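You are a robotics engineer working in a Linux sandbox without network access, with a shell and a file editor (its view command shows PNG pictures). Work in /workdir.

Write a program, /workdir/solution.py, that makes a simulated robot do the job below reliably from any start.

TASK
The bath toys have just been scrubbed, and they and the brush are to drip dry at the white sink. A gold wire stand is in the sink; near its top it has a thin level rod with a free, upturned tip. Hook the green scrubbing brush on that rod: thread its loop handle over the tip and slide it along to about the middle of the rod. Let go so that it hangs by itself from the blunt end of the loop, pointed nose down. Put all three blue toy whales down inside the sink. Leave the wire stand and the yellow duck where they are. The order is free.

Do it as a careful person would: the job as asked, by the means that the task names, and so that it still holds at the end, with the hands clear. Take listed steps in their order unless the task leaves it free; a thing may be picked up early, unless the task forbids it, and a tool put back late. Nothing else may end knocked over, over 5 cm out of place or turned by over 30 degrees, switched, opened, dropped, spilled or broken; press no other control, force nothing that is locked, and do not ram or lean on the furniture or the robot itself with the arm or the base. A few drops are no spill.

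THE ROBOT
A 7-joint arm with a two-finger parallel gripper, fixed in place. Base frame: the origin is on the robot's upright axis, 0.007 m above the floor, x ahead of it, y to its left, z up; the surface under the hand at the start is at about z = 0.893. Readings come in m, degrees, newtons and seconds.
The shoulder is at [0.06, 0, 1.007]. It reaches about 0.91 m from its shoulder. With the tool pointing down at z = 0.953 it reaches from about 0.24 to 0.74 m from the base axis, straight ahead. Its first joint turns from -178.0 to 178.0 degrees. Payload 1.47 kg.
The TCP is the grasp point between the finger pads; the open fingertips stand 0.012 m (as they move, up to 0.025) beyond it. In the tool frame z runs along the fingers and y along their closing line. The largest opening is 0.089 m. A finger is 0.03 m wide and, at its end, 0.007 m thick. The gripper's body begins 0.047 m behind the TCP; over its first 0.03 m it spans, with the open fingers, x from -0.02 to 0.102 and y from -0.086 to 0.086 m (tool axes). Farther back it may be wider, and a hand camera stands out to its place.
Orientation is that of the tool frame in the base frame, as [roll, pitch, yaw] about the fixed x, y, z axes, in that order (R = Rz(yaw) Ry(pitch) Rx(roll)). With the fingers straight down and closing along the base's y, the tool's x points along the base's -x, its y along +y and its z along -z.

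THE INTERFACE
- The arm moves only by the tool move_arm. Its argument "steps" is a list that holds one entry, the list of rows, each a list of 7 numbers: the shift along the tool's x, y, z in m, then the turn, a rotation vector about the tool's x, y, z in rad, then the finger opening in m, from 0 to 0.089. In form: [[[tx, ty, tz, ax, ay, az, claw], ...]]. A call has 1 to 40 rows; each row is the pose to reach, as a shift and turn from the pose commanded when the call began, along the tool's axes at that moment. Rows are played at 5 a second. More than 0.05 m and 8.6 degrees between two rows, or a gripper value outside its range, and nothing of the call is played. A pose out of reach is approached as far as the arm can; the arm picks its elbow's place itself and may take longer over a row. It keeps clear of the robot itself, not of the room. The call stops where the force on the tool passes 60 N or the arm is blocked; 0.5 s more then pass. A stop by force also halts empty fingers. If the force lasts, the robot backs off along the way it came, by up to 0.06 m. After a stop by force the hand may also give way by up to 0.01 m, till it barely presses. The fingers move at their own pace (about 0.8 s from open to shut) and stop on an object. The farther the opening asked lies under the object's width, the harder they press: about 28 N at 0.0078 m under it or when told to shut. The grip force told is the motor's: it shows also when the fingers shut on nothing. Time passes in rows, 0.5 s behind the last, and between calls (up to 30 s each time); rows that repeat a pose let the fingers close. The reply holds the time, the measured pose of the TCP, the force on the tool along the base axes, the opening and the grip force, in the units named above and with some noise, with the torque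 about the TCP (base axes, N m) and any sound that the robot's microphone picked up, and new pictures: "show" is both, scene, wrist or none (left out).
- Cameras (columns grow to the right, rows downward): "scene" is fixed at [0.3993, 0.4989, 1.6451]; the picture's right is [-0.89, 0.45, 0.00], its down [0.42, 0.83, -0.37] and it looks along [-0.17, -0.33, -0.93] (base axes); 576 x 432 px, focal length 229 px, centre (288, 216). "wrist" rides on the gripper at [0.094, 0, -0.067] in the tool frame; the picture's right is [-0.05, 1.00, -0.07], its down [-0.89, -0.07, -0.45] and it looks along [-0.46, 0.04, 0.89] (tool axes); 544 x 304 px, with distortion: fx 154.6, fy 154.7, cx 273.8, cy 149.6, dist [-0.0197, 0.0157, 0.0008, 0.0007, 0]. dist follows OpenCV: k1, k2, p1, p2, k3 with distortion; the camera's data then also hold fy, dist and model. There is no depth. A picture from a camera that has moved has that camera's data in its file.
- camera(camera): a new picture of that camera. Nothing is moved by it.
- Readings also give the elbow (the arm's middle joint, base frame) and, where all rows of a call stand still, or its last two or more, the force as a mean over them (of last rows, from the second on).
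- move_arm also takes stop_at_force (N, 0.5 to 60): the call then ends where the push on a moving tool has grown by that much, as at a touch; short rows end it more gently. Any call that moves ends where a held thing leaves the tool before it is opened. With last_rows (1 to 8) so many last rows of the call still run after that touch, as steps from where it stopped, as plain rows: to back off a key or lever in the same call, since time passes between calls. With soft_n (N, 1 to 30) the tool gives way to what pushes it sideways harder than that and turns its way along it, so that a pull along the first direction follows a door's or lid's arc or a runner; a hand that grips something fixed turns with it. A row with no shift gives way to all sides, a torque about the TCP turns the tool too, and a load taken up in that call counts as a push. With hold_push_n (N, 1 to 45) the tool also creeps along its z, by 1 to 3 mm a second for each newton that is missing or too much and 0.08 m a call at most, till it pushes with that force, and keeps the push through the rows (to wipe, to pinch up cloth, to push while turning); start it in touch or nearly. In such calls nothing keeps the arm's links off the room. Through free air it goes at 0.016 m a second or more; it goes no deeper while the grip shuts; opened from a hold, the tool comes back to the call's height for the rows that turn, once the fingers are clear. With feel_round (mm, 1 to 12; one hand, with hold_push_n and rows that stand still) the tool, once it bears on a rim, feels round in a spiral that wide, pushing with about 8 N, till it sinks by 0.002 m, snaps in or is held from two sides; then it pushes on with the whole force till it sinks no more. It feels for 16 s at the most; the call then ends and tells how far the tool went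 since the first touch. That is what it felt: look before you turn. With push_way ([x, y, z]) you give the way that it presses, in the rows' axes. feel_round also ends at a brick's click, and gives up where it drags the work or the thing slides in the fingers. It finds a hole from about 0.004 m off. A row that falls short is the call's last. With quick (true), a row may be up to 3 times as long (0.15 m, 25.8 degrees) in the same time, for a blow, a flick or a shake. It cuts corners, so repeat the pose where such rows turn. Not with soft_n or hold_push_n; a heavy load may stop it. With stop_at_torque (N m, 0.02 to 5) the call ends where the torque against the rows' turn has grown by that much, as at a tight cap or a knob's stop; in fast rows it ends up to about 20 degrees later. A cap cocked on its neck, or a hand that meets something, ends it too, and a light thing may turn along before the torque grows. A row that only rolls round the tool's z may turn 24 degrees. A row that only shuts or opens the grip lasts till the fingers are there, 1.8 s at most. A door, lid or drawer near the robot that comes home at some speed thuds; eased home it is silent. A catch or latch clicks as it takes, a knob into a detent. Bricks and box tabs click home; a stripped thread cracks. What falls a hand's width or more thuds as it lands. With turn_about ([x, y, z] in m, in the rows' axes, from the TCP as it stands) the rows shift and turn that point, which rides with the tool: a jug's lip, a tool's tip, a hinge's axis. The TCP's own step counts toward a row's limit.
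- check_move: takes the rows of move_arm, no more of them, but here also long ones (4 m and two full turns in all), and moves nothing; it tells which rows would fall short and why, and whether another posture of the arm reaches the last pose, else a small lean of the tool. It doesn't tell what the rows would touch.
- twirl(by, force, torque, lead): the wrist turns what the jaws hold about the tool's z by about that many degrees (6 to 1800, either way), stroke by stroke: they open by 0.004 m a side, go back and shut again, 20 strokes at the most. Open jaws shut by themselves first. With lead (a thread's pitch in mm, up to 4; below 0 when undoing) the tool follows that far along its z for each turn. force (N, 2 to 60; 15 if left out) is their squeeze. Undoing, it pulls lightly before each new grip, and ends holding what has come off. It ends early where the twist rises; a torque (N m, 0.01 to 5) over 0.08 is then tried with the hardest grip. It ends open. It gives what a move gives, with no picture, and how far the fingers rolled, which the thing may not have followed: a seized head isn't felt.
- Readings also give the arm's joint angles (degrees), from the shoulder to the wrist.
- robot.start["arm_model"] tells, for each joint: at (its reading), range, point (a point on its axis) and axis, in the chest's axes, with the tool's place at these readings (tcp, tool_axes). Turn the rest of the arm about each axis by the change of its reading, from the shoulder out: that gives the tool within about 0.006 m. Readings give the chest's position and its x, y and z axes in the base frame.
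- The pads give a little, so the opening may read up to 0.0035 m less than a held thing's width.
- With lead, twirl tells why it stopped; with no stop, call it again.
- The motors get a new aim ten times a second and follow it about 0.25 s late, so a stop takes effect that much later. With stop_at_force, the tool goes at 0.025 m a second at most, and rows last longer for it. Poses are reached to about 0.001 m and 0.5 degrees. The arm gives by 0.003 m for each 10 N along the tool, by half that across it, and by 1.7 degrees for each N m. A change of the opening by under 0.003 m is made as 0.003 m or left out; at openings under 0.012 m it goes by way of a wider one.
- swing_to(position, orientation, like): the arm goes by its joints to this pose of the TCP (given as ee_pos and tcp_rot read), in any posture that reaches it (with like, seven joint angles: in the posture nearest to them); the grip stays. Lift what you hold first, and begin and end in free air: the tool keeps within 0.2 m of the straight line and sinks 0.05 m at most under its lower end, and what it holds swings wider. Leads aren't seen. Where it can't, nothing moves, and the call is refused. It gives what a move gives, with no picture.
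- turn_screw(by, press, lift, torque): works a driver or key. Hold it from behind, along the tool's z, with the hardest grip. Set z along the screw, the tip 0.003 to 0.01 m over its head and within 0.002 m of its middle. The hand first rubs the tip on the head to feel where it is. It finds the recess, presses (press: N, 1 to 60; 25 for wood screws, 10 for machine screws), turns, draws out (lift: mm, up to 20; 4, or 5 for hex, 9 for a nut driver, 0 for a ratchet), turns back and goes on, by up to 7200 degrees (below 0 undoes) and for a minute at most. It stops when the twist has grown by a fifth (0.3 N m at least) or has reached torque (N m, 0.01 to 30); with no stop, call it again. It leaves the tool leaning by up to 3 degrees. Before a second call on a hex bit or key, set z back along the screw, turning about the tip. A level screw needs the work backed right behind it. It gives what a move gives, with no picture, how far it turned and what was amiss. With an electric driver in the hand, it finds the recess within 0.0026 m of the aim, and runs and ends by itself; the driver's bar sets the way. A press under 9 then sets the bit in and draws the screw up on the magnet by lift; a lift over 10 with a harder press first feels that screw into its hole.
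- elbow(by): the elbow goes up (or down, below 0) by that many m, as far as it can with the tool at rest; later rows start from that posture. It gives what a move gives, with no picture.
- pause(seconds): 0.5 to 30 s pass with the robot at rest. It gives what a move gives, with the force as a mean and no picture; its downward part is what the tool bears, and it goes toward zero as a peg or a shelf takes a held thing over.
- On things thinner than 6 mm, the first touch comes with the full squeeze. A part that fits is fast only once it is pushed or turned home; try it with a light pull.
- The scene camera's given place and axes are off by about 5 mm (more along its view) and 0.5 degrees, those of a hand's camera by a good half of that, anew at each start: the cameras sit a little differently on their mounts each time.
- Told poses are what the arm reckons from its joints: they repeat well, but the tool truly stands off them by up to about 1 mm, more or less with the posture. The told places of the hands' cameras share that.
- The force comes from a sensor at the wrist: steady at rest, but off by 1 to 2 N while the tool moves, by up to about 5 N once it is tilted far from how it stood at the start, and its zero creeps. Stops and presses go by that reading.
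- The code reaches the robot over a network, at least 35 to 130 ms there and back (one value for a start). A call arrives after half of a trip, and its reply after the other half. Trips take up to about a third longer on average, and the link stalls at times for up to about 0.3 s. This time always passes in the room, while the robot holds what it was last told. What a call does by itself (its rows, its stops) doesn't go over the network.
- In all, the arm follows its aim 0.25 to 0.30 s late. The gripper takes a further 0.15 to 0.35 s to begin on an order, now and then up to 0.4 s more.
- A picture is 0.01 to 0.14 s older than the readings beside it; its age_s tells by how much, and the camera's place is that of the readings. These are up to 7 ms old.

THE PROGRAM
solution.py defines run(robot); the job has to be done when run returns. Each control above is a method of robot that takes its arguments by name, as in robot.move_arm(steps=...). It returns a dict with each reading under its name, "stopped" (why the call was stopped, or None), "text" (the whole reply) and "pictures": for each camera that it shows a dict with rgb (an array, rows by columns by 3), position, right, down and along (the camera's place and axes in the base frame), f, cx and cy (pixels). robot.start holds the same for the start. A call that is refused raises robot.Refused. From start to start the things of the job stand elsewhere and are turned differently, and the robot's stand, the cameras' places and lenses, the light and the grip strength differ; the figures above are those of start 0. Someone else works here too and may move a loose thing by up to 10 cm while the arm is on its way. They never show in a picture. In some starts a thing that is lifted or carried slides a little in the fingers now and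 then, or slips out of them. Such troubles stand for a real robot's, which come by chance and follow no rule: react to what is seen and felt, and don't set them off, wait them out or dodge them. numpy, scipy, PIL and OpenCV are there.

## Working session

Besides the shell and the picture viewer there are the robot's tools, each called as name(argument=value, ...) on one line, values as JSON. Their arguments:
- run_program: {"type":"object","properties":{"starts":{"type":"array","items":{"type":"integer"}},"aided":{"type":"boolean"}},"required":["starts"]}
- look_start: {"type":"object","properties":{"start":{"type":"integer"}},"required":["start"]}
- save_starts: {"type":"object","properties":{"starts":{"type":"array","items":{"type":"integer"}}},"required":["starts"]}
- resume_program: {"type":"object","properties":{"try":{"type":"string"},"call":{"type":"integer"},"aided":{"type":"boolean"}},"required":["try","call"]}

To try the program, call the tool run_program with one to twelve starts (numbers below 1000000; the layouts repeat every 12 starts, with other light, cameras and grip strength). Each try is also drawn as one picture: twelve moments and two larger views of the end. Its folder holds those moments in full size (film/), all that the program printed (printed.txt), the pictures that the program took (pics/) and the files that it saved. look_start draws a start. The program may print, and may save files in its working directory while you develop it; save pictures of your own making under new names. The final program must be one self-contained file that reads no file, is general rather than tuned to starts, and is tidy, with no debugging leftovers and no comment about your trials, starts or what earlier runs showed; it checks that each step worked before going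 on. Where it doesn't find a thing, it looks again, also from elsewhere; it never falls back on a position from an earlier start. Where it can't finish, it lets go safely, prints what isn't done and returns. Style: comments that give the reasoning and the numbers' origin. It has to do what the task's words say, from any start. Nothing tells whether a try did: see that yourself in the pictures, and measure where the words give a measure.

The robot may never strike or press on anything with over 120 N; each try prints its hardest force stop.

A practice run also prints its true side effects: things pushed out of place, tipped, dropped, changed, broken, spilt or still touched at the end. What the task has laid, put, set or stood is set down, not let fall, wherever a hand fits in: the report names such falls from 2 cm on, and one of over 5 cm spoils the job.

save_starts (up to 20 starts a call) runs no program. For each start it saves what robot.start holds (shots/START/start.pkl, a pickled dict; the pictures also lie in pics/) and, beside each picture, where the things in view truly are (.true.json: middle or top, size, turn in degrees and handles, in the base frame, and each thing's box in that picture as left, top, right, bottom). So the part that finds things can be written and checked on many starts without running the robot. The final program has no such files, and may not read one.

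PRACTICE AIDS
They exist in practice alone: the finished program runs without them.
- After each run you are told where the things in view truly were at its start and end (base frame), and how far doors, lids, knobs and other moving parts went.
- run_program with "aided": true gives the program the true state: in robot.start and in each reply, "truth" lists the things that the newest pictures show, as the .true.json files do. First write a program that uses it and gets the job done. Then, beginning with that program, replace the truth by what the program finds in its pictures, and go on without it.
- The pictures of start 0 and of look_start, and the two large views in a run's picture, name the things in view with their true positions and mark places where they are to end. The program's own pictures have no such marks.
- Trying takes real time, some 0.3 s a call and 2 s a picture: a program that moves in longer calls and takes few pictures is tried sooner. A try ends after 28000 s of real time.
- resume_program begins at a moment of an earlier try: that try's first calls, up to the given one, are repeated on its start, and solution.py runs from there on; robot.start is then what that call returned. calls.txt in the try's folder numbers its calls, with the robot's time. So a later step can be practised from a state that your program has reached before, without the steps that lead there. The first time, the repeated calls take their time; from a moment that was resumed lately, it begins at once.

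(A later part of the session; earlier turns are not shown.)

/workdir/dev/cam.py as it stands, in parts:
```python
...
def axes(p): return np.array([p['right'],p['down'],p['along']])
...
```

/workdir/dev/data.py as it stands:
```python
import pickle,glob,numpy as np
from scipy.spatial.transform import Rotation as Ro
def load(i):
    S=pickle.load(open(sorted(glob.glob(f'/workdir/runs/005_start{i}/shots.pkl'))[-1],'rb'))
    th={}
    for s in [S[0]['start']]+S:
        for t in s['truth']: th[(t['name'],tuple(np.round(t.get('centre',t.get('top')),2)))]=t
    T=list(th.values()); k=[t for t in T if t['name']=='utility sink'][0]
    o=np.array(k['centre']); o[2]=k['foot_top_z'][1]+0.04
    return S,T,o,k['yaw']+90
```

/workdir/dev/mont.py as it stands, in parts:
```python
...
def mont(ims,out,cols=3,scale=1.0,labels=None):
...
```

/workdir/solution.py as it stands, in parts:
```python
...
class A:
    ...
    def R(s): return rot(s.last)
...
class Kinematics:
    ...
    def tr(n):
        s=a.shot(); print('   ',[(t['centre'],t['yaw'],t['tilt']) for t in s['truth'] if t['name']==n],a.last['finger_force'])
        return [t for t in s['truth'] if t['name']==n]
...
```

View /workdir/v/m.png

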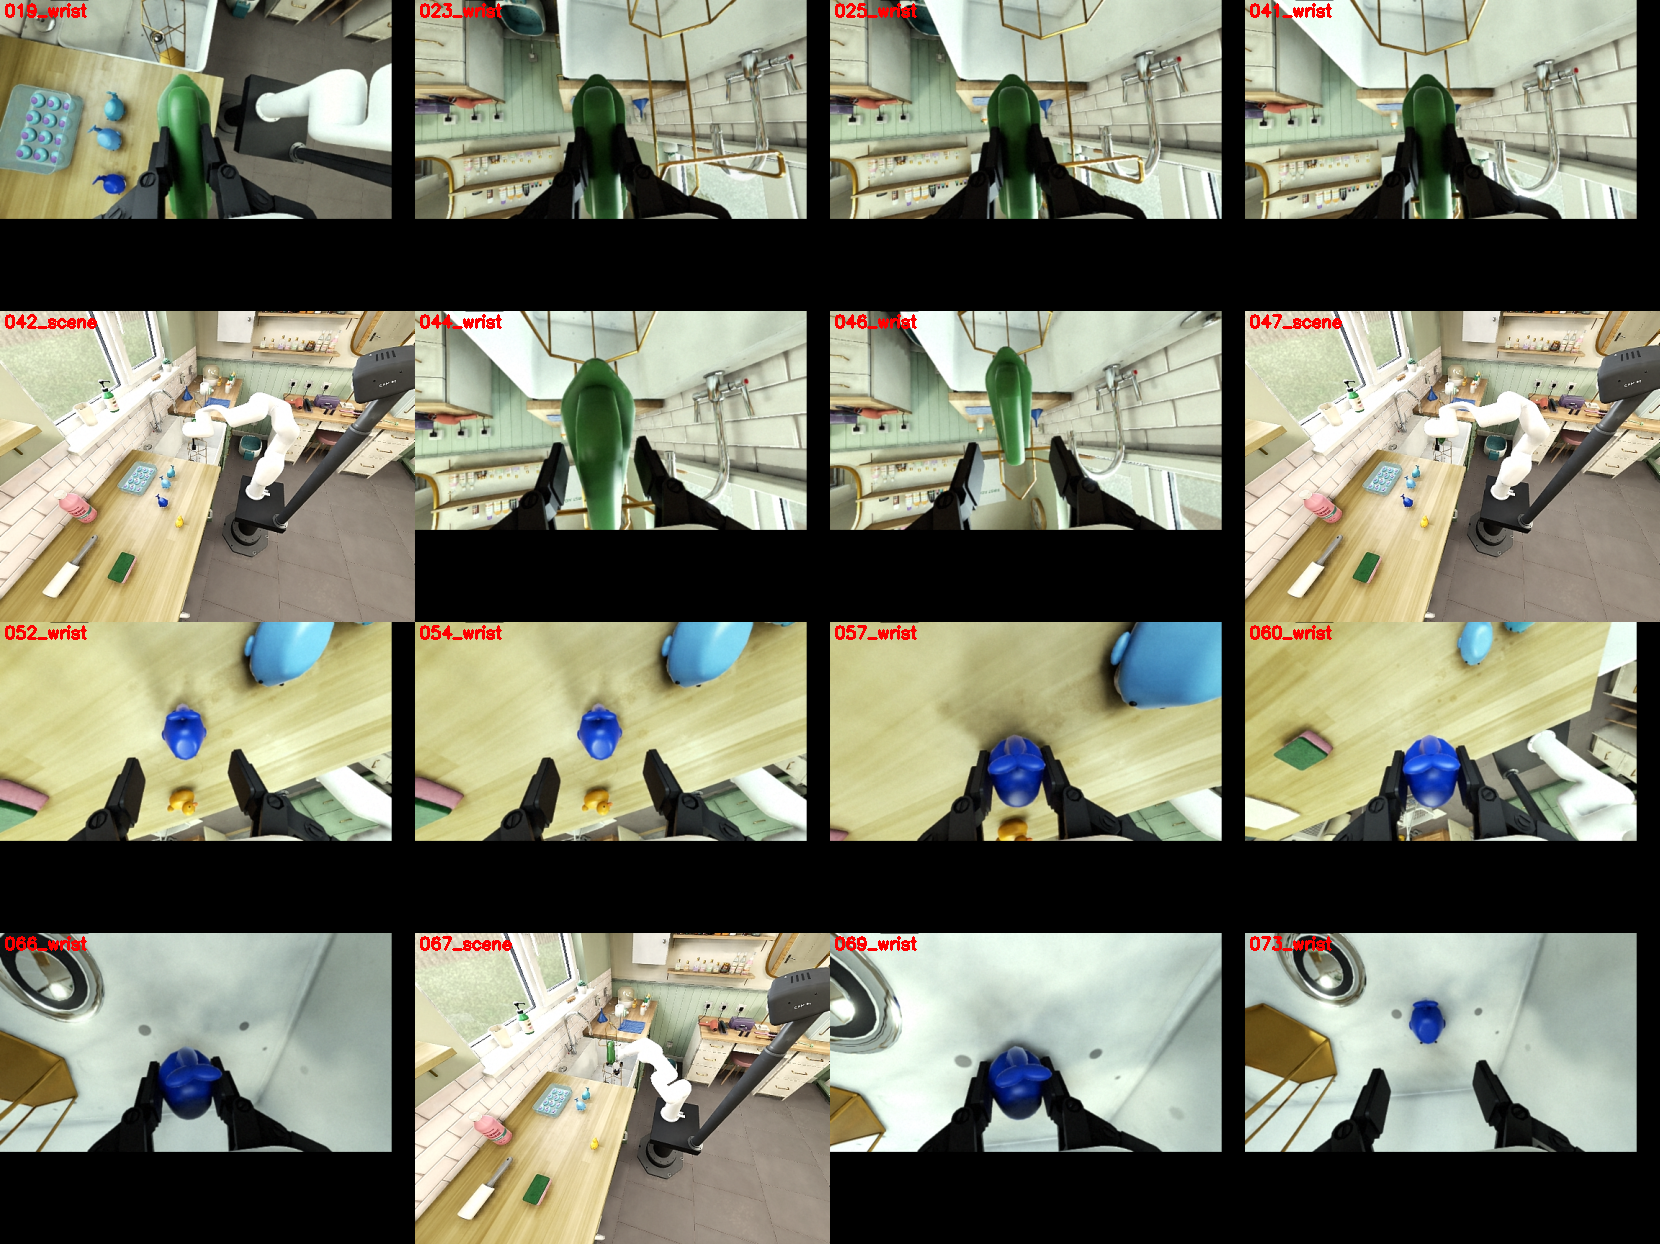

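```bash
cd /workdir
mkdir -p dev/parts; cat > dev/build.sh <<'E'
cd /workdir; python3 - <<'P'
import glob
open('solution.py','w').write('\n\n\n'.join(open(f).read().strip('\n') for f in sorted(glob.glob('dev/parts/*.py')))+'\n')
P
E
cat > dev/parts/00_head.py <<'E'
"""Hang the scrubbing brush on the wire stand and set the three whales in the sink.

Lengths are in metres and angles in radians unless a name says otherwise.
"""
import cv2
import numpy as np
from scipy import ndimage
from scipy.optimize import least_squares
from scipy.spatial import cKDTree
from scipy.spatial.transform import Rotation

UP = np.array([0.0, 0.0, 1.0])
DEG = np.pi / 180
E
cat > dev/parts/10_geometry.py <<'E'
# ---------------------------------------------------------------- geometry

def turn(axis, angle):
    """Rotation matrix (or matrices) about a coordinate axis."""
    return Rotation.from_rotvec(np.multiply.outer(angle, np.eye(3)["xyz".index(axis)])).as_matrix()


def unit(v):
    return v / np.linalg.norm(v, axis=-1, keepdims=True)


def along_line(corners, step):
    """Points about `step` apart on the line through the corners (of any dimension)."""
    corners = np.asarray(corners, float)
    way = np.r_[0, np.cumsum(np.linalg.norm(np.diff(corners[:, :3], axis=0), axis=1))]
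    at = np.linspace(0, way[-1], int(np.ceil(way[-1] / step)) + 1)
    return np.column_stack([np.interp(at, way, column) for column in corners.T])


class Pose:
    """A frame: origin p and axes R (columns) in its parent frame."""

    def __init__(self, p=(0, 0, 0), R=np.eye(3)):
        self.p, self.R = np.array(p, float), np.array(R, float)

    def __call__(self, points):
        return np.asarray(points, float) @ self.R.T + self.p

    def __matmul__(self, other):
        return Pose(self(other.p), self.R @ other.R)

    @property
    def inv(self):
        return Pose(-self.p @ self.R, self.R.T)

    def nudged(self, shift, rotvec):
        """This frame shifted and turned about its own origin, along the parent's axes."""
        return Pose(self.p + shift, Rotation.from_rotvec(rotvec).as_matrix() @ self.R)
E
cat > dev/parts/20_pictures.py <<'E'
# ---------------------------------------------------------------- pictures

def fingertip(opening):
    """How far the fingertips stand beyond the TCP: 12 mm when open, 25 mm when shut."""
    return np.interp(opening, [0.03, 0.05, 0.07, 0.089], [0.025, 0.023, 0.019, 0.012])


class View:
    """A wrist picture freed of lens distortion, with the hand's own parts masked out."""

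    def __init__(self, picture, tool, opening, mount):
        f = picture["f"]
        self.K = np.array([[f, 0, picture["cx"]], [0, picture.get("fy", f), picture["cy"]], [0, 0, 1]])
        self.size = picture["rgb"].shape[1::-1]
        maps = cv2.initUndistortRectifyMap(self.K, np.array(picture.get("dist", np.zeros(5)), float),
                                           None, self.K, self.size, cv2.CV_32FC1)
        rgb = np.ascontiguousarray(picture["rgb"], np.uint8)
        self.rgb = cv2.remap(rgb, *maps, cv2.INTER_CUBIC, borderMode=cv2.BORDER_REPLICATE)
        self.told = Pose(picture["position"],
                         np.column_stack([picture[k] for k in ("right", "down", "along")]))
        self.pose = self.told @ mount
        self.tool = tool
        self.valid = cv2.remap(np.ones(rgb.shape[:2], np.uint8), *maps, cv2.INTER_NEAREST)
        self.valid[[0, -1]] = self.valid[:, [0, -1]] = 0
        self._mask_hand(opening)

    def _mask_hand(self, opening):
        # Pads, links and body as boxes (half depth, y from, y to, z) with 3 mm to spare.
        y, z = opening / 2 - 0.003, fingertip(opening) + 0.003
        pad = [(0.019, y, y + 0.014, z), (0.019, y, y + 0.024, z - 0.066)]
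        link = [(0.017, y + 0.002, y + 0.032, z - 0.052), (0.024, 0.008, 0.058, -0.092)]
        body = [(0.04, 0, 0.055, -0.087), (0.04, 0, 0.06, -0.10), (-0.03, 0, 0.055, -0.087)]
        for part in (pad, link, body):
            for side in (-1, 1):
                corners = [(sign * x, side * edge, depth) for x, near, far, depth in part
                           for sign in (-1, 1) for edge in (near, far)]
                outline = cv2.convexHull(self.project(self.tool(corners)).astype(np.int32))
                cv2.fillConvexPoly(self.valid, outline, 0)

    def project(self, points):
        """Pixel (column, row) of base-frame points; what is behind the camera lands far outside."""
        c = self.pose.inv(points)
        return c[..., :2] / np.maximum(c[..., 2:], 1e-3) * self.K[[0, 1], [0, 1]] + self.K[:2, 2]

    def rays(self, pixels):
        """Unit directions, in the base frame, through these pixels."""
        flat = (np.asarray(pixels, float) - self.K[:2, 2]) / self.K[[0, 1], [0, 1]]
        return unit(np.concatenate([flat, np.ones_like(flat[..., :1])], axis=-1)) @ self.pose.R.T

    def sample(self, image, pixels):
        """The image at a 2-D array of pixels, and whether the room is seen there."""
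        pixels = np.clip(pixels, -9, 9999).astype(np.float32)
        return (cv2.remap(image, pixels, None, cv2.INTER_LINEAR),
                cv2.remap(self.valid, pixels, None, cv2.INTER_NEAREST) > 0)


def calibrate_mount(views):
    """The camera's offset from its told place, from features that two pictures share.

    The two rays to one feature have to meet; the offset that makes them do so is kept
    near zero by the told tolerance (3 mm, 0.3 degrees).
    """
    sift, matcher = cv2.SIFT_create(contrastThreshold=0.02), cv2.BFMatcher()
    found = [sift.detectAndCompute(cv2.cvtColor(v.rgb, cv2.COLOR_RGB2GRAY),
                                   cv2.erode(v.valid, np.ones((9, 9)))) for v in views]
    pairs = []
    for i, (points_a, words_a) in enumerate(found):
        for j, (points_b, words_b) in enumerate(found[:i]):
            a, b = views[i], views[j]
            if min(len(points_a), len(points_b)) < 2 or not 0.05 < np.linalg.norm(a.pose.p - b.pose.p) < 0.4:
                continue
            good = [m for m, n in matcher.knnMatch(words_a, words_b, k=2) if m.distance < 0.7 * n.distance]
            if good:
                pairs.append((a.told, a.rays([points_a[m.queryIdx].pt for m in good]) @ a.pose.R,
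                              b.told, b.rays([points_b[m.trainIdx].pt for m in good]) @ b.pose.R))

    def mount(x):
        return Pose().nudged(0.003 * x[:3], 0.3 * DEG * x[3:])

    def misses(x):
        out = [x]
        for a, rays_a, b, rays_b in pairs:
            a, b = a @ mount(x), b @ mount(x)
            rays_a, rays_b, base = rays_a @ a.R.T, rays_b @ b.R.T, unit(b.p - a.p)
            miss = np.sum(unit(np.cross(base, rays_a)) * rays_b, axis=1) / 0.003  # half a pixel
            out.append(0.5 * miss / np.sqrt(1 + miss ** 2 / 9))  # a wrong match counts little
        return np.concatenate(out)

    return mount(least_squares(misses, np.zeros(6), max_nfev=30).x)
E
cat > dev/parts/30_room.py <<'E'
# ---------------------------------------------------------------- the room

def find_room(views, height):
    """The room frame, from the straight edges of the counters and of the sink's rim."""
    cell = 0.01
    ticks = np.arange(-1.5, 1.5, cell)
    grid = np.stack(np.meshgrid(ticks, ticks, [height], indexing="ij"), axis=-1)[:, :, 0]
    samples = [v.sample(cv2.GaussianBlur(v.rgb, (0, 0), 1), v.project(grid)) for v in views]
    count = sum(seen.astype(np.float32) for _, seen in samples)
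    plan = sum(np.log(rgb + np.float32(20)) * seen[..., None] for rgb, seen in samples)
    plan /= np.where(count > 0, count, np.nan)[..., None]

    # Try every heading and place on this plan view. An edge scores by its mean colour step,
    # in which grain and tiles cancel out.
    best, middle = (-1, None), len(ticks) // 2
    for heading in np.arange(-70, 70.1, 1.0):
        spin = cv2.getRotationMatrix2D((middle, middle), -heading, 1)
        turned = cv2.warpAffine(plan, spin, plan.shape[:2], borderValue=(np.nan,) * 3)
        steps = [np.nan_to_num(np.gradient(turned, axis=k)) for k in (0, 1)]
        score = 0
        for a, b in np.array(ROOM_EDGES)[:, :, :2] / cell:
            span = np.maximum(np.abs(b - a), 2).astype(int)
            step = np.linalg.norm(cv2.blur(steps[np.argmin(span)], tuple(span[::-1])), axis=2)
            score = score + np.roll(np.sqrt(step), -np.round((a + b) / 2).astype(int), (0, 1))
        score = score * np.outer((ticks > 0.45) & (ticks < 1.0), np.abs(ticks) < 0.9)  # within reach
        i, j = np.unravel_index(np.argmax(score), score.shape)
        if score[i, j] > best[0]:
            best = score[i, j], Pose(R=turn("z", heading * DEG)) @ Pose((ticks[i], ticks[j], height))
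    return best[1]


def fit_lines(views, images, pose, lines, response, reaches):
    """Shift an upright frame and turn it about z until its lines lie on the pictures' lines.

    `response` rates colour profiles taken across a line; each round searches that many pixels
    of `reaches` to either side. Returns the frame and the share of the lines found in place.
    """
    dots = [along_line(line, 0.012)[1:-1] for line in lines]
    ahead = np.concatenate([d + 0.001 * unit(np.subtract(b, a)) for d, (a, b) in zip(dots, lines)])
    dots = np.concatenate(dots)
    share = 0.0
    for reach in reaches:
        offsets = np.arange(-reach - 5, reach + 5.1, 0.5)
        found = []
        for view, image in zip(views, images):
            pixels = view.project(pose(dots))
            across = unit(view.project(pose(ahead)) - pixels + 1e-9)[:, ::-1] * [1, -1]
            profile, seen = view.sample(image, pixels[:, None] + offsets[:, None] * across[:, None])
            rating = response(profile.astype(np.float32))
            rating = rating * (np.abs(offsets) <= reach) * (1 - 0.4 * (offsets / reach) ** 2)
            keep = seen.all(axis=1) & (rating.max(axis=1) > 0)
            hits = pixels + offsets[rating.argmax(axis=1), None] * across
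            found.append((view, dots[keep], hits[keep], across[keep]))

        def misses(x):
            moved = pose.nudged(0.01 * x[:3], 0.05 * x[3] * UP)
            return np.concatenate([np.sum((view.project(moved(d)) - hits) * across, axis=1)
                                   for view, d, hits, across in found] + [0.5 * x])

        fit = least_squares(misses, np.zeros(4), loss="cauchy", f_scale=max(0.7, reach / 4))
        pose = pose.nudged(0.01 * fit.x[:3], 0.05 * fit.x[3] * UP)
        share = np.sum(np.abs(fit.fun[:-4]) < 1) / max(len(fit.fun) - 4, 30)
    return pose, share


def edge_response(profile):
    return np.linalg.norm(ndimage.gaussian_filter1d(np.log(profile + 20), 1.5, axis=1, order=1), axis=2)


def refine_room(views, room):
    return fit_lines(views, [v.rgb for v in views], room, ROOM_EDGES, edge_response, (8, 5, 3, 3))
E
cat > dev/parts/05_sizes.py <<'E'
# ---------------------------------------------------------------- shapes
# All sizes were measured by triangulation in wrist pictures. They give shapes only:
# where each thing stands is found anew.

# Room frame: the origin is over the middle of the sink unit, level with the counter;
# x points to the wall and y along the counter that the things lie on.
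COUNTER_FRONT, COUNTER_END, WALL = -0.358, 0.297, 0.30
RIM, SINK_FLOOR = -0.04, -0.35
ROOM_EDGES = [
    [(COUNTER_FRONT, 0.31, 0), (COUNTER_FRONT, 0.65, 0)],
    [(COUNTER_FRONT, 0.65, 0), (COUNTER_FRONT, 1.10, 0)],
    [(-0.35, COUNTER_END, 0), (-0.10, COUNTER_END, 0)],
    [(-0.10, COUNTER_END, 0), (0.25, COUNTER_END, 0)],
    [(-0.303, -0.24, RIM), (-0.303, 0.22, RIM)],  # the rim's front
    [(-0.27, -0.278, RIM), (0.15, -0.278, RIM)],  # the rim's far side
]
E
sh dev/build.sh; cat >> dev/data.py <<'E'
def views(S,mount=None):
    import solution as so
    return [so.View(s,so.Pose(s['p'],s['R']),s.get('w',0.089),mount or so.Pose()) for s in S if s['rgb'].shape[0]==304]
E
cat > /tmp/t.py <<'E'
import sys,time;sys.path[:0]=['dev','.']
from data import *;from mont import mont
from solution import *
np.set_printoptions(precision=1,suppress=True)
ims=[];out={}
for i in range(12):
    S,T,o,y=load(i);V=views(S);tr=Pose(o,turn('z',y*DEG))
    e=lambda r:((tr.inv@r).p*1000,round(float(Rotation.from_matrix((tr.inv@r).R).as_rotvec()[2]/DEG),1))
    t=time.time();r=find_room(V[:3],0.9);t1=time.time();r1,s1=refine_room(V[:3],r);r2,s2=refine_room(V,r1);t2=time.time()
    m=calibrate_mount(V);t3=time.time();V=views(S,m);r3,s3=refine_room(V,r1);out[i]=(m,r3)
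    print(i,*e(r),'|',*e(r1),'%.2f |'%s1,*e(r2),'%.2f |'%s2,*e(r3),'%.2f'%s3,'mount',m.p*1000,Rotation.from_matrix(m.R).as_rotvec()/DEG,np.array([t1-t,t2-t1,t3-t2]))
    v=V[13];im=v.rgb[:,:,::-1].copy();cv2.drawContours(im,cv2.findContours(v.valid,cv2.RETR_LIST,1)[0],-1,(0,255,0))
    for l in ROOM_EDGES:
        for p in v.project(r3(along_line(l,0.02))): cv2.circle(im,tuple(np.round(p).astype(int)),1,(0,0,255),-1)
    ims.append(im)
mont(ims[:6],'v/m.png',3);pickle.dump(out,open('/tmp/rooms.pkl','wb'))
E
python3 /tmp/t.py
```

```text
0 [-7.5  8.7  7. ] 0.0 | [-8.3 -2.7 -3.3] 0.0 0.84 | [ -7.6 -13.3 -14. ] 0.0 0.73 | [-5.3 -3.5 -2.9] -0.0 0.88 mount [0.4 2.8 0.6] [ 0.  -0.1 -0.1] [1.8 0.1 1.3]
1 [-12.   -1.8  -2. ] -1.0 | [-3.4 -3.9 -3.6] 0.2 0.83 | [-4.9 -3.5 -1.9] 0.1 0.84 | [-4.1 -3.2 -3.2] 0.1 0.87 mount [-0.8  0.5  0.2] [ 0.2 -0.  -0.2] [1.9 0.1 1.3]
2 [-8.5 -0.9  2. ] 0.0 | [-5.2 -1.3 -3.7] 0.3 0.89 | [-5.9 -2.3 -3. ] 0.3 0.92 | [-5.4 -1.9 -1.4] 0.4 0.93 mount [-2.1  0.6 -1.9] [ 0.1  0.1 -0.3] [1.7 0.1 1. ]
3 [-6.4  8.3 10. ] 0.0 | [-4.5  0.6  0.1] 0.1 0.72 | [-6.4 -4.3  3.1] -0.1 0.65 | [-4.8 -2.1  1.7] 0.1 0.90 mount [-2.8  1.3  0.1] [ 0.3 -0.1 -0.2] [1.7 0.1 1. ]
4 [-22.5  63.6   5. ] -2.0 | [-5.9 66.1  3.2] -0.1 0.68 | [-5.8 69.9  1.5] -0.2 0.62 | [-5.  69.3 -2.8] -0.1 0.63 mount [ 0.1 -0.3  2.9] [ 0.1  0.1 -0.2] [1.7 0.1 1. ]
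5 [-11.2  -9.4   2. ] 0.0 | [-10.2  -9.2   1.5] 0.1 0.79 | [-7.3 -6.8 -0.3] 0.3 0.58 | [-6.  -4.6  0.7] 0.5 0.84 mount [ 1.2  1.2 -2.1] [-0.1  0.2 -0.1] [1.7 0.1 1.4]
6 [ -3. -27.  -9.] 0.0 | [ -3.8 -22.9 -17.7] 0.5 0.68 | [ -5.  -14.6 -17.3] 0.4 0.47 | [-3.5 -6.4 -7.6] 0.7 0.70 mount [ 3.2 -0.9  1.4] [-0.1  0.2 -0.2] [1.8 0.1 1.3]
7 [-8.5 -0.8 -2. ] 0.0 | [-4.  -4.8  5.5] 0.5 0.86 | [-4.6 -1.9  7.6] 0.4 0.67 | [-5.7 -1.6  4.4] 0.3 0.93 mount [-1.5 -1.9 -1.3] [0.  0.2 0.2] [1.7 0.1 1.2]
8 [-8.6 -0.2 -5. ] -1.0 | [-4.7 -6.   4.2] -0.3 0.85 | [-4.7 -2.9  2.8] -0.3 0.75 | [-5.3 -3.8  1.7] -0.2 0.93 mount [0.  1.1 0.7] [ 0.3  0.2 -0.1] [1.6 0.1 1. ]
9 [-6.7 -1.   9. ] 0.0 | [-5.2 -3.6  0.9] 0.1 0.78 | [-4.4 -1.3  0.5] 0.1 0.80 | [-5.2 -1.6  1.5] 0.1 0.88 mount [ 1.9 -1.2 -1.6] [-0.1 -0.1  0.1] [1.6 0.1 1. ]
10 [-11.5   4.5   4. ] -1.0 | [-10.2   1.4   3.1] -0.3 0.86 | [-7.4 -2.  -1.7] -0.1 0.73 | [-5.7 -2.3 -3.5] -0.1 0.78 mount [0.9 2.  2.5] [ 0.2 -0.  -0.2] [1.7 0.1 1.1]
11 [-7.  -0.8 -6. ] 0.0 | [-7.  -3.2 -1.6] 0.4 0.73 | [-5.4 -4.8 -1.7] 0.4 0.86 | [-6.1 -4.  -0.3] 0.4 0.86 mount [-1.2  0.7 -1.5] [ 0.1 -0.   0. ] [1.7 0.1 1.5]
```

View /workdir/v/m.png

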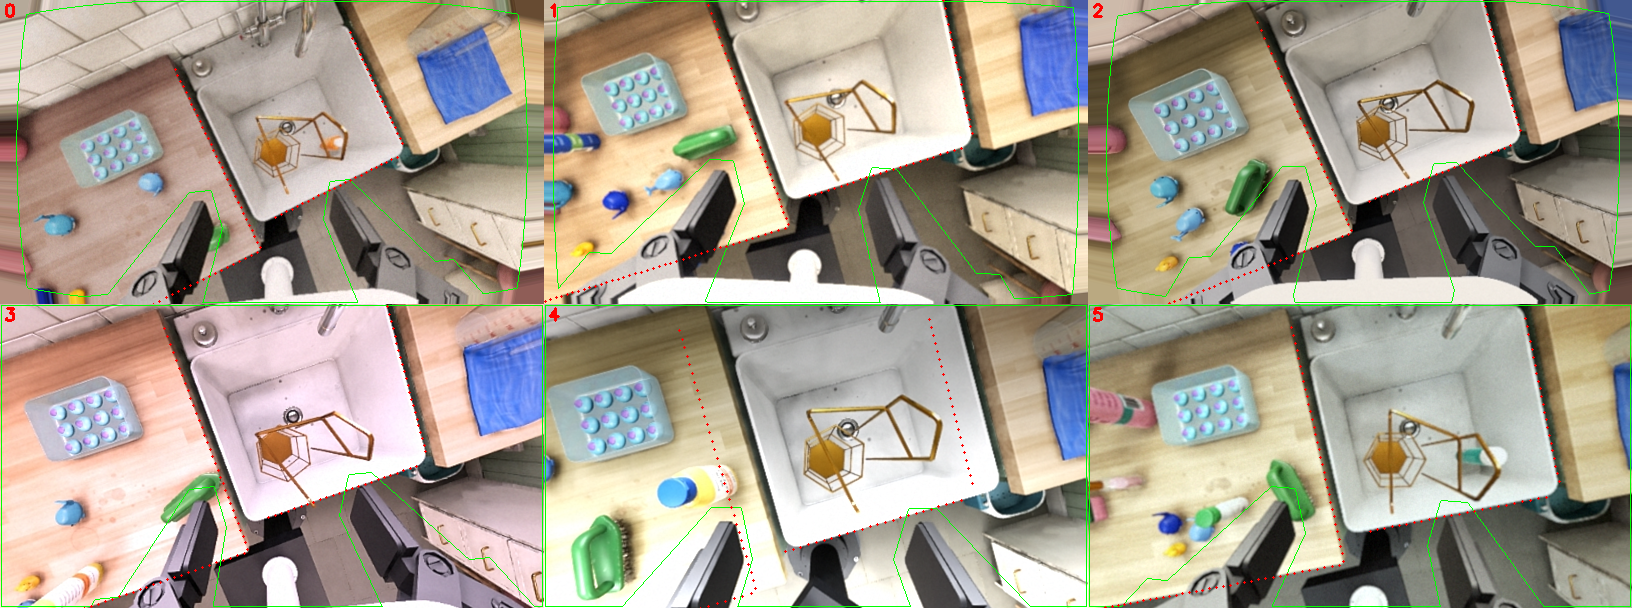

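```bash
cd /workdir; cat > /tmp/t.py <<'E'
import sys,time;sys.path[:0]=['dev','.']
from data import *;from mont import mont
from solution import *
np.set_printoptions(precision=1,suppress=True)
M=pickle.load(open('/tmp/rooms.pkl','rb'));ims=[]
for i in (0,4,6,7,10):
    S,T,o,y=load(i);V=views(S,M[i][0]);tr=Pose(o,turn('z',y*DEG))
    row=[]
    for ax,c,lo,hi in[(1,0.29,-0.25,0.1),(1,-0.29,-0.25,0.1),(0,-0.35,0.4,1.0),(0,-0.3,-0.2,0.2),(0,0.3,0.4,0.9),(0,-0.3,-0.6,-0.35)]:
        u,z,w=np.meshgrid(c+np.arange(-50,50)/1000,np.arange(20,-60,-1)/1000,np.linspace(lo,hi,20));P=tr(np.stack([u,w,z] if ax==0 else [w,u,z],-1));acc=0;n=1e-3
        for v in V:
            im,ok=v.sample(v.rgb,v.project(P.reshape(80,-1,3)));im=np.log(im.reshape(80,100,20,3)+20.);ok=ok.reshape(80,100,20).all((0,1))
            if ok.sum()>3: acc=acc+np.linalg.norm(np.gradient(im[:,:,ok].mean(2),axis=1),axis=2);n+=1
        im=cv2.cvtColor(cv2.resize(np.clip((acc+np.zeros((80,100)))/max(np.max(acc),1e-6)*255,0,255).astype(np.uint8),None,fx=2.5,fy=2.5),cv2.COLOR_GRAY2BGR);im[::25,::3]=(0,0,255);im[::3,::25]=(0,0,255);im[:,125]=(255,0,0);im[50]=(255,0,0);ims.append(im)
mont(ims,'v/m.png',6)
S,T,o,y=load(1);v=views(S,M[1][0])[13];ims=[]
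S7=pickle.load(open('runs/007_start6/shots.pkl','rb'));v2=views(S7,M[6][0])[4]
for vv,fn in((v,lambda i,j:(0*i+0.015,(i-250)/2500,(100-j)/2500)),(v,lambda i,j:((i-250)/2500,0*i+0.0445,(100-j)/2500)),(v2,lambda i,j:(0*i+0.015,(i-250)/2500,(100-j)/2500))):
    i,j=np.meshgrid(np.arange(500),np.arange(300));im=vv.sample(vv.rgb,vv.project(vv.tool(np.stack(fn(i,j),-1))))[0][:,:,::-1].copy();im[::25,::3]=(0,0,255);im[::3,::25]=(0,0,255);im[:,250]=(255,0,0);im[100]=(255,0,0);ims.append(im)
mont(ims,'v/m2.png',3)
E
python3 /tmp/t.py
```

```text
(no output)
```

View /workdir/v/m.png

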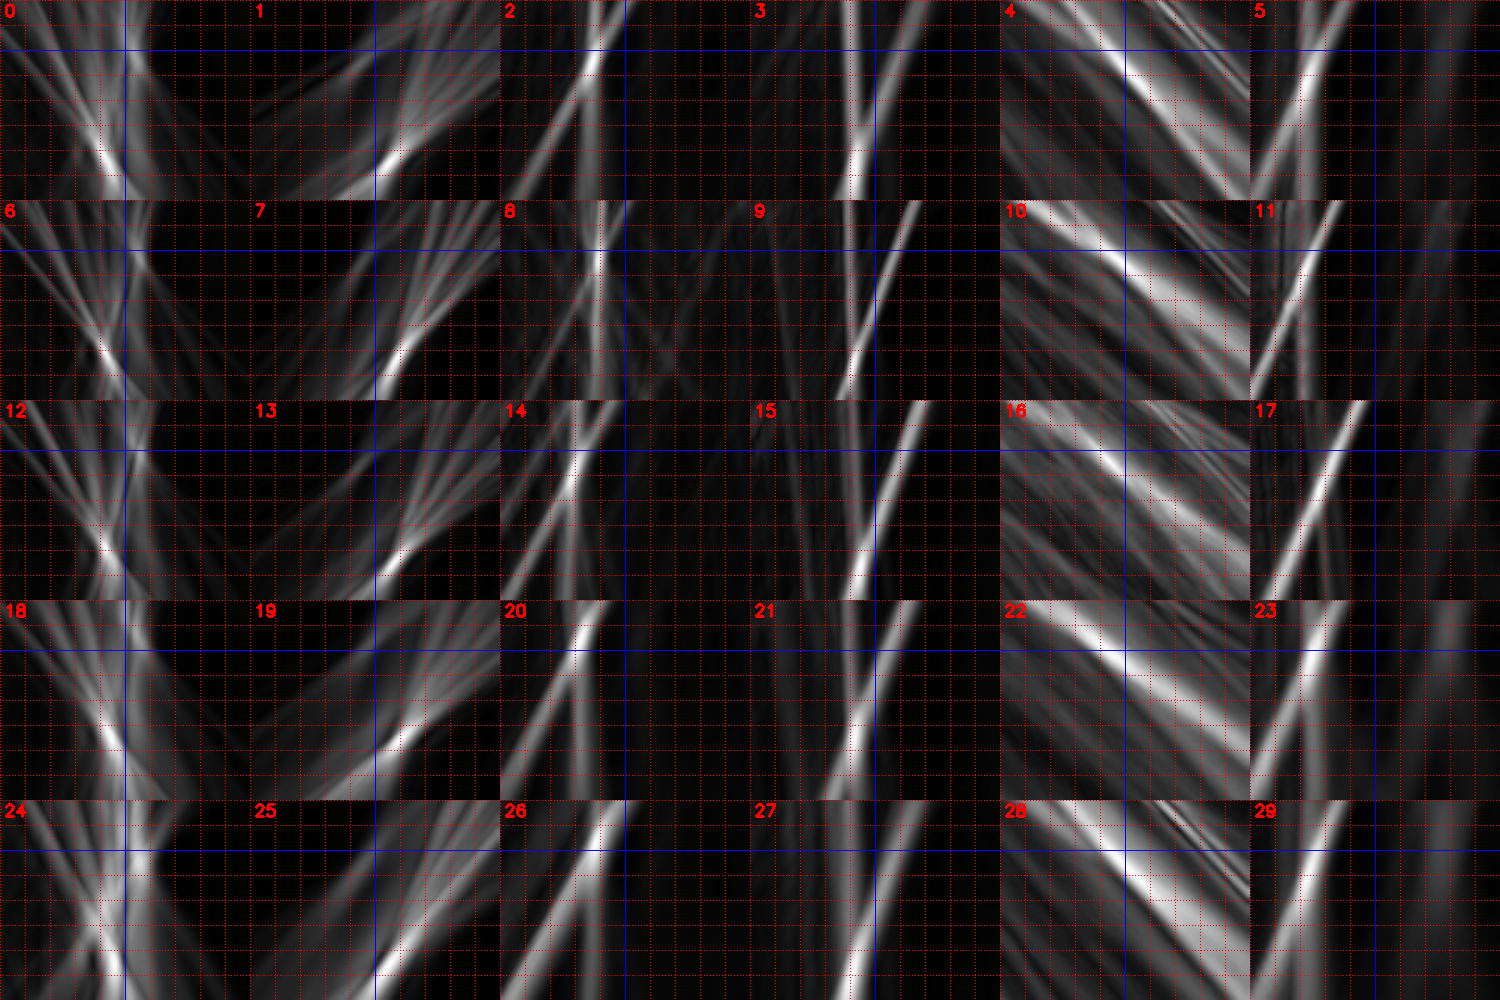

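View /workdir/v/m2.png

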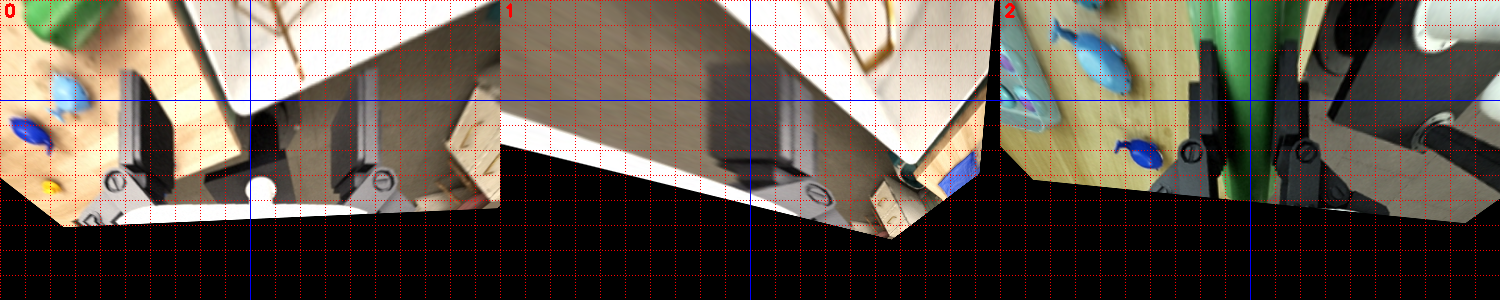

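```bash
cd /workdir; python3 - <<'E'
import re
s=open('dev/parts/05_sizes.py').read()
s=s[:s.index('COUNTER_FRONT, COUNTER_END')]+'''COUNTER_FRONT, COUNTER_END, WALL = -0.364, 0.295, 0.295
RIM, SINK_FLOOR = -0.04, -0.35
ROOM_EDGES = [
    [(COUNTER_FRONT, 0.31, 0), (COUNTER_FRONT, 0.65, 0)],
    [(COUNTER_FRONT, 0.65, 0), (COUNTER_FRONT, 1.10, 0)],
    [(-0.35, COUNTER_END, 0), (-0.10, COUNTER_END, 0)],
    [(-0.10, COUNTER_END, 0), (0.25, COUNTER_END, 0)],
    [(-0.307, -0.24, RIM), (-0.307, 0.22, RIM)],  # the rim's front
    [(-0.27, -0.28, RIM), (0.15, -0.28, RIM)],  # the rim's far side
    [(-0.322, -0.60, 0), (-0.322, -0.31, 0)],  # the front of the counter beyond the sink
]
'''
open('dev/parts/05_sizes.py','w').write(s)
s=open('dev/parts/20_pictures.py').read()
a=s.index("        # Pads, links and body");b=s.index("        for part in (pad")
s=s[:a]+'''        # Each part is the hull of rectangles (half depth, y from, y to, z), 2 mm oversize.
        y, z = opening / 2 - 0.002, fingertip(opening) + 0.002
        pad = [(0.017, y, y + 0.012, z), (0.017, y, y + 0.018, z - 0.055)]
        link = [(0.017, y, y + 0.02, z - 0.04), (0.019, y / 2, y + 0.046, -0.045)]
        body = [(0.04, 0, 0.045, -0.046), (0.04, 0, 0.07, -0.055)]
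'''+s[b:]
open('dev/parts/20_pictures.py','w').write(s)
E
sh dev/build.sh; cat > dev/t_room.py <<'E'
import sys,time;sys.path[:0]=['dev','.']
from data import *;from mont import mont
from solution import *
np.set_printoptions(precision=1,suppress=True)
ims=[];out={}
for i in range(12):
    S,T,o,y=load(i);V=views(S);tr=Pose(o,turn('z',y*DEG))
    e=lambda r:((tr.inv@r).p*1000,round(float(Rotation.from_matrix((tr.inv@r).R).as_rotvec()[2]/DEG),1))
    r=find_room(V[:3],0.9);m=calibrate_mount(V);V=views(S,m);r1=find_room(V,0.9);r3,s3=refine_room(V,r1);out[i]=(m,r3)
    print(i,*e(r),'|',*e(r1),'|',*e(r3),'%.2f'%s3,'mount',m.p*1000,Rotation.from_matrix(m.R).as_rotvec()/DEG)
pickle.dump(out,open('/tmp/rooms.pkl','wb'))
E
python3 dev/t_room.py
cat > dev/t_stereo.py <<'E'
import sys,time;sys.path[:0]=['dev','.']
from data import *;from mont import mont
from solution import *
M=pickle.load(open('/tmp/rooms.pkl','rb'))
def feat(v):
    l=np.log(cv2.GaussianBlur(v.rgb,(0,0),0.7).astype(np.float32)+20);g=l.mean(2)
    hp=g-cv2.GaussianBlur(g,(0,0),3)
    return np.dstack([2.0*hp,0.25*(g-np.median(g)),l[...,0]-l[...,1],l[...,2]-l[...,1]])
def plane(v,room,z):
    c=v.pose.inv@room; return v.K@np.c_[c.R[:,:2],c.p+z*c.R[:,2]]
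def sweep(V,F,k,room,zs,n=5):
    v=V[k];nb=sorted(range(len(V)),key=lambda j:np.linalg.norm(V[j].pose.p-v.pose.p));nb=[j for j in nb if np.linalg.norm(V[j].pose.p-v.pose.p)>0.06][:n]
    C=[]
    for z in zs:
        Hi=np.linalg.inv(plane(v,room,z));tot=0;cnt=0
        for j in nb:
            H=plane(V[j],room,z)@Hi
            w=cv2.warpPerspective(F[j],H,v.size,flags=cv2.INTER_LINEAR|cv2.WARP_INVERSE_MAP);ok=cv2.warpPerspective(V[j].valid,H,v.size,flags=cv2.INTER_NEAREST|cv2.WARP_INVERSE_MAP).astype(np.float32)
            d=cv2.transform(cv2.absdiff(w,F[k]),np.ones((1,4),np.float32));d=cv2.blur(np.minimum(d,0.6),(5,5));d=d/(d+0.25)
            tot=tot+d*ok;cnt=cnt+ok
        C.append((tot+0.5)/(cnt+1))
    return np.array(C)
if __name__=='__main__':
  ims=[]
  for i,k in((7,11),(11,10),(5,14),(10,7)):
    S,T,o,y=load(i);m,room=M[i];V=views(S,m);F=[feat(v) for v in V];t=time.time()
    h=V[k].pose.p[2]-room.p[2];zs=h-1/np.linspace(1/(h+0.92),1/(h-0.29),110)
    C=sweep(V,F,k,room,zs);z=zs[C.argmin(0)];print(time.time()-t)
    d=cv2.applyColorMap(np.clip((z+0.4)/0.7*255,0,255).astype(np.uint8),cv2.COLORMAP_TURBO);d2=d.copy();d2[(C.min(0)>0.45)|(V[k].valid==0)|(C.min(0)>np.percentile(C,25,axis=0)-0.06)]=0
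    ims+=[V[k].rgb[:,:,::-1]//(2-V[k].valid[...,None]),d,d2]
  mont(ims,'v/m.png',3)
E
python3 dev/t_stereo.py
```

```text
0 [2.5 8.7 7. ] 0.0 | [2.5 8.7 7. ] 0.0 | [-1.  -1.7 -2.6] -0.1 0.90 mount [0.3 3.  0.3] [ 0.  -0.1 -0.1]
1 [-6.1  9.9 -2. ] 0.0 | [ 3.9  9.9 -2. ] 0.0 | [-0.  -1.3 -3.5] 0.0 0.85 mount [-0.5  0.1  0.3] [ 0.2 -0.1 -0.2]
2 [1.5 9.1 2. ] 0.0 | [1.5 9.1 2. ] 0.0 | [-1.3 -0.  -1.6] 0.3 0.90 mount [-1.9  0.5 -1.7] [ 0.1  0.1 -0.3]
3 [ 3.6 18.3 10. ] 0.0 | [ 3.6  8.3 10. ] 0.0 | [-0.8 -0.2  1.7] -0.0 0.91 mount [-2.8  1.5  0.1] [ 0.4 -0.1 -0.2]
4 [-54.  502.9   5. ] 5.0 | [4.2 6.9 5. ] 0.0 | [-1.2 -0.3 -1.5] -0.3 0.81 mount [-0.  -0.6  2.7] [ 0.1  0.1 -0.2]
5 [-1.2  0.6  2. ] 0.0 | [-1.2  0.6  2. ] 0.0 | [-1.9 -2.7  0.5] 0.3 0.84 mount [ 1.1  1.7 -1.8] [-0.   0.2 -0.1]
6 [ -3. -17.  -9.] 0.0 | [-3. -7. -9.] 0.0 | [ 1.3  0.7 -2.9] 0.5 0.83 mount [ 3.3 -1.   1.6] [-0.1  0.2 -0.2]
7 [ 1.5  9.2 -2. ] 0.0 | [  1.5 -10.8  -2. ] 0.0 | [-1.7 -0.2  3.7] 0.2 0.88 mount [-1.5 -1.8 -0.9] [0.1 0.2 0.2]
8 [ 6.  10.8 -5. ] 0.0 | [ 6.  10.8 -5. ] 0.0 | [-1.2 -1.9  1.8] -0.4 0.91 mount [-0.2  1.3  0.8] [ 0.3  0.2 -0.1]
9 [3.3 9.  9. ] 0.0 | [3.3 9.  9. ] 0.0 | [-1.2  0.2  1.3] -0.0 0.85 mount [ 2.  -1.4 -1.4] [-0.1 -0.1  0.1]
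10 [-3.2 15.5  4. ] 0.0 | [6.8 5.5 4. ] 0.0 | [-1.5 -0.4 -3.5] -0.2 0.84 mount [1.  1.9 2.4] [ 0.1 -0.  -0.2]
11 [-7.   9.2 -6. ] 0.0 | [-7.   9.2 -6. ] 0.0 | [-2.3 -2.1 -0.2] 0.2 0.85 mount [-1.5  0.5 -1.5] [ 0. -0.  0.]
1.6666505336761475
1.5145370960235596
1.539071798324585
1.7427327632904053
```

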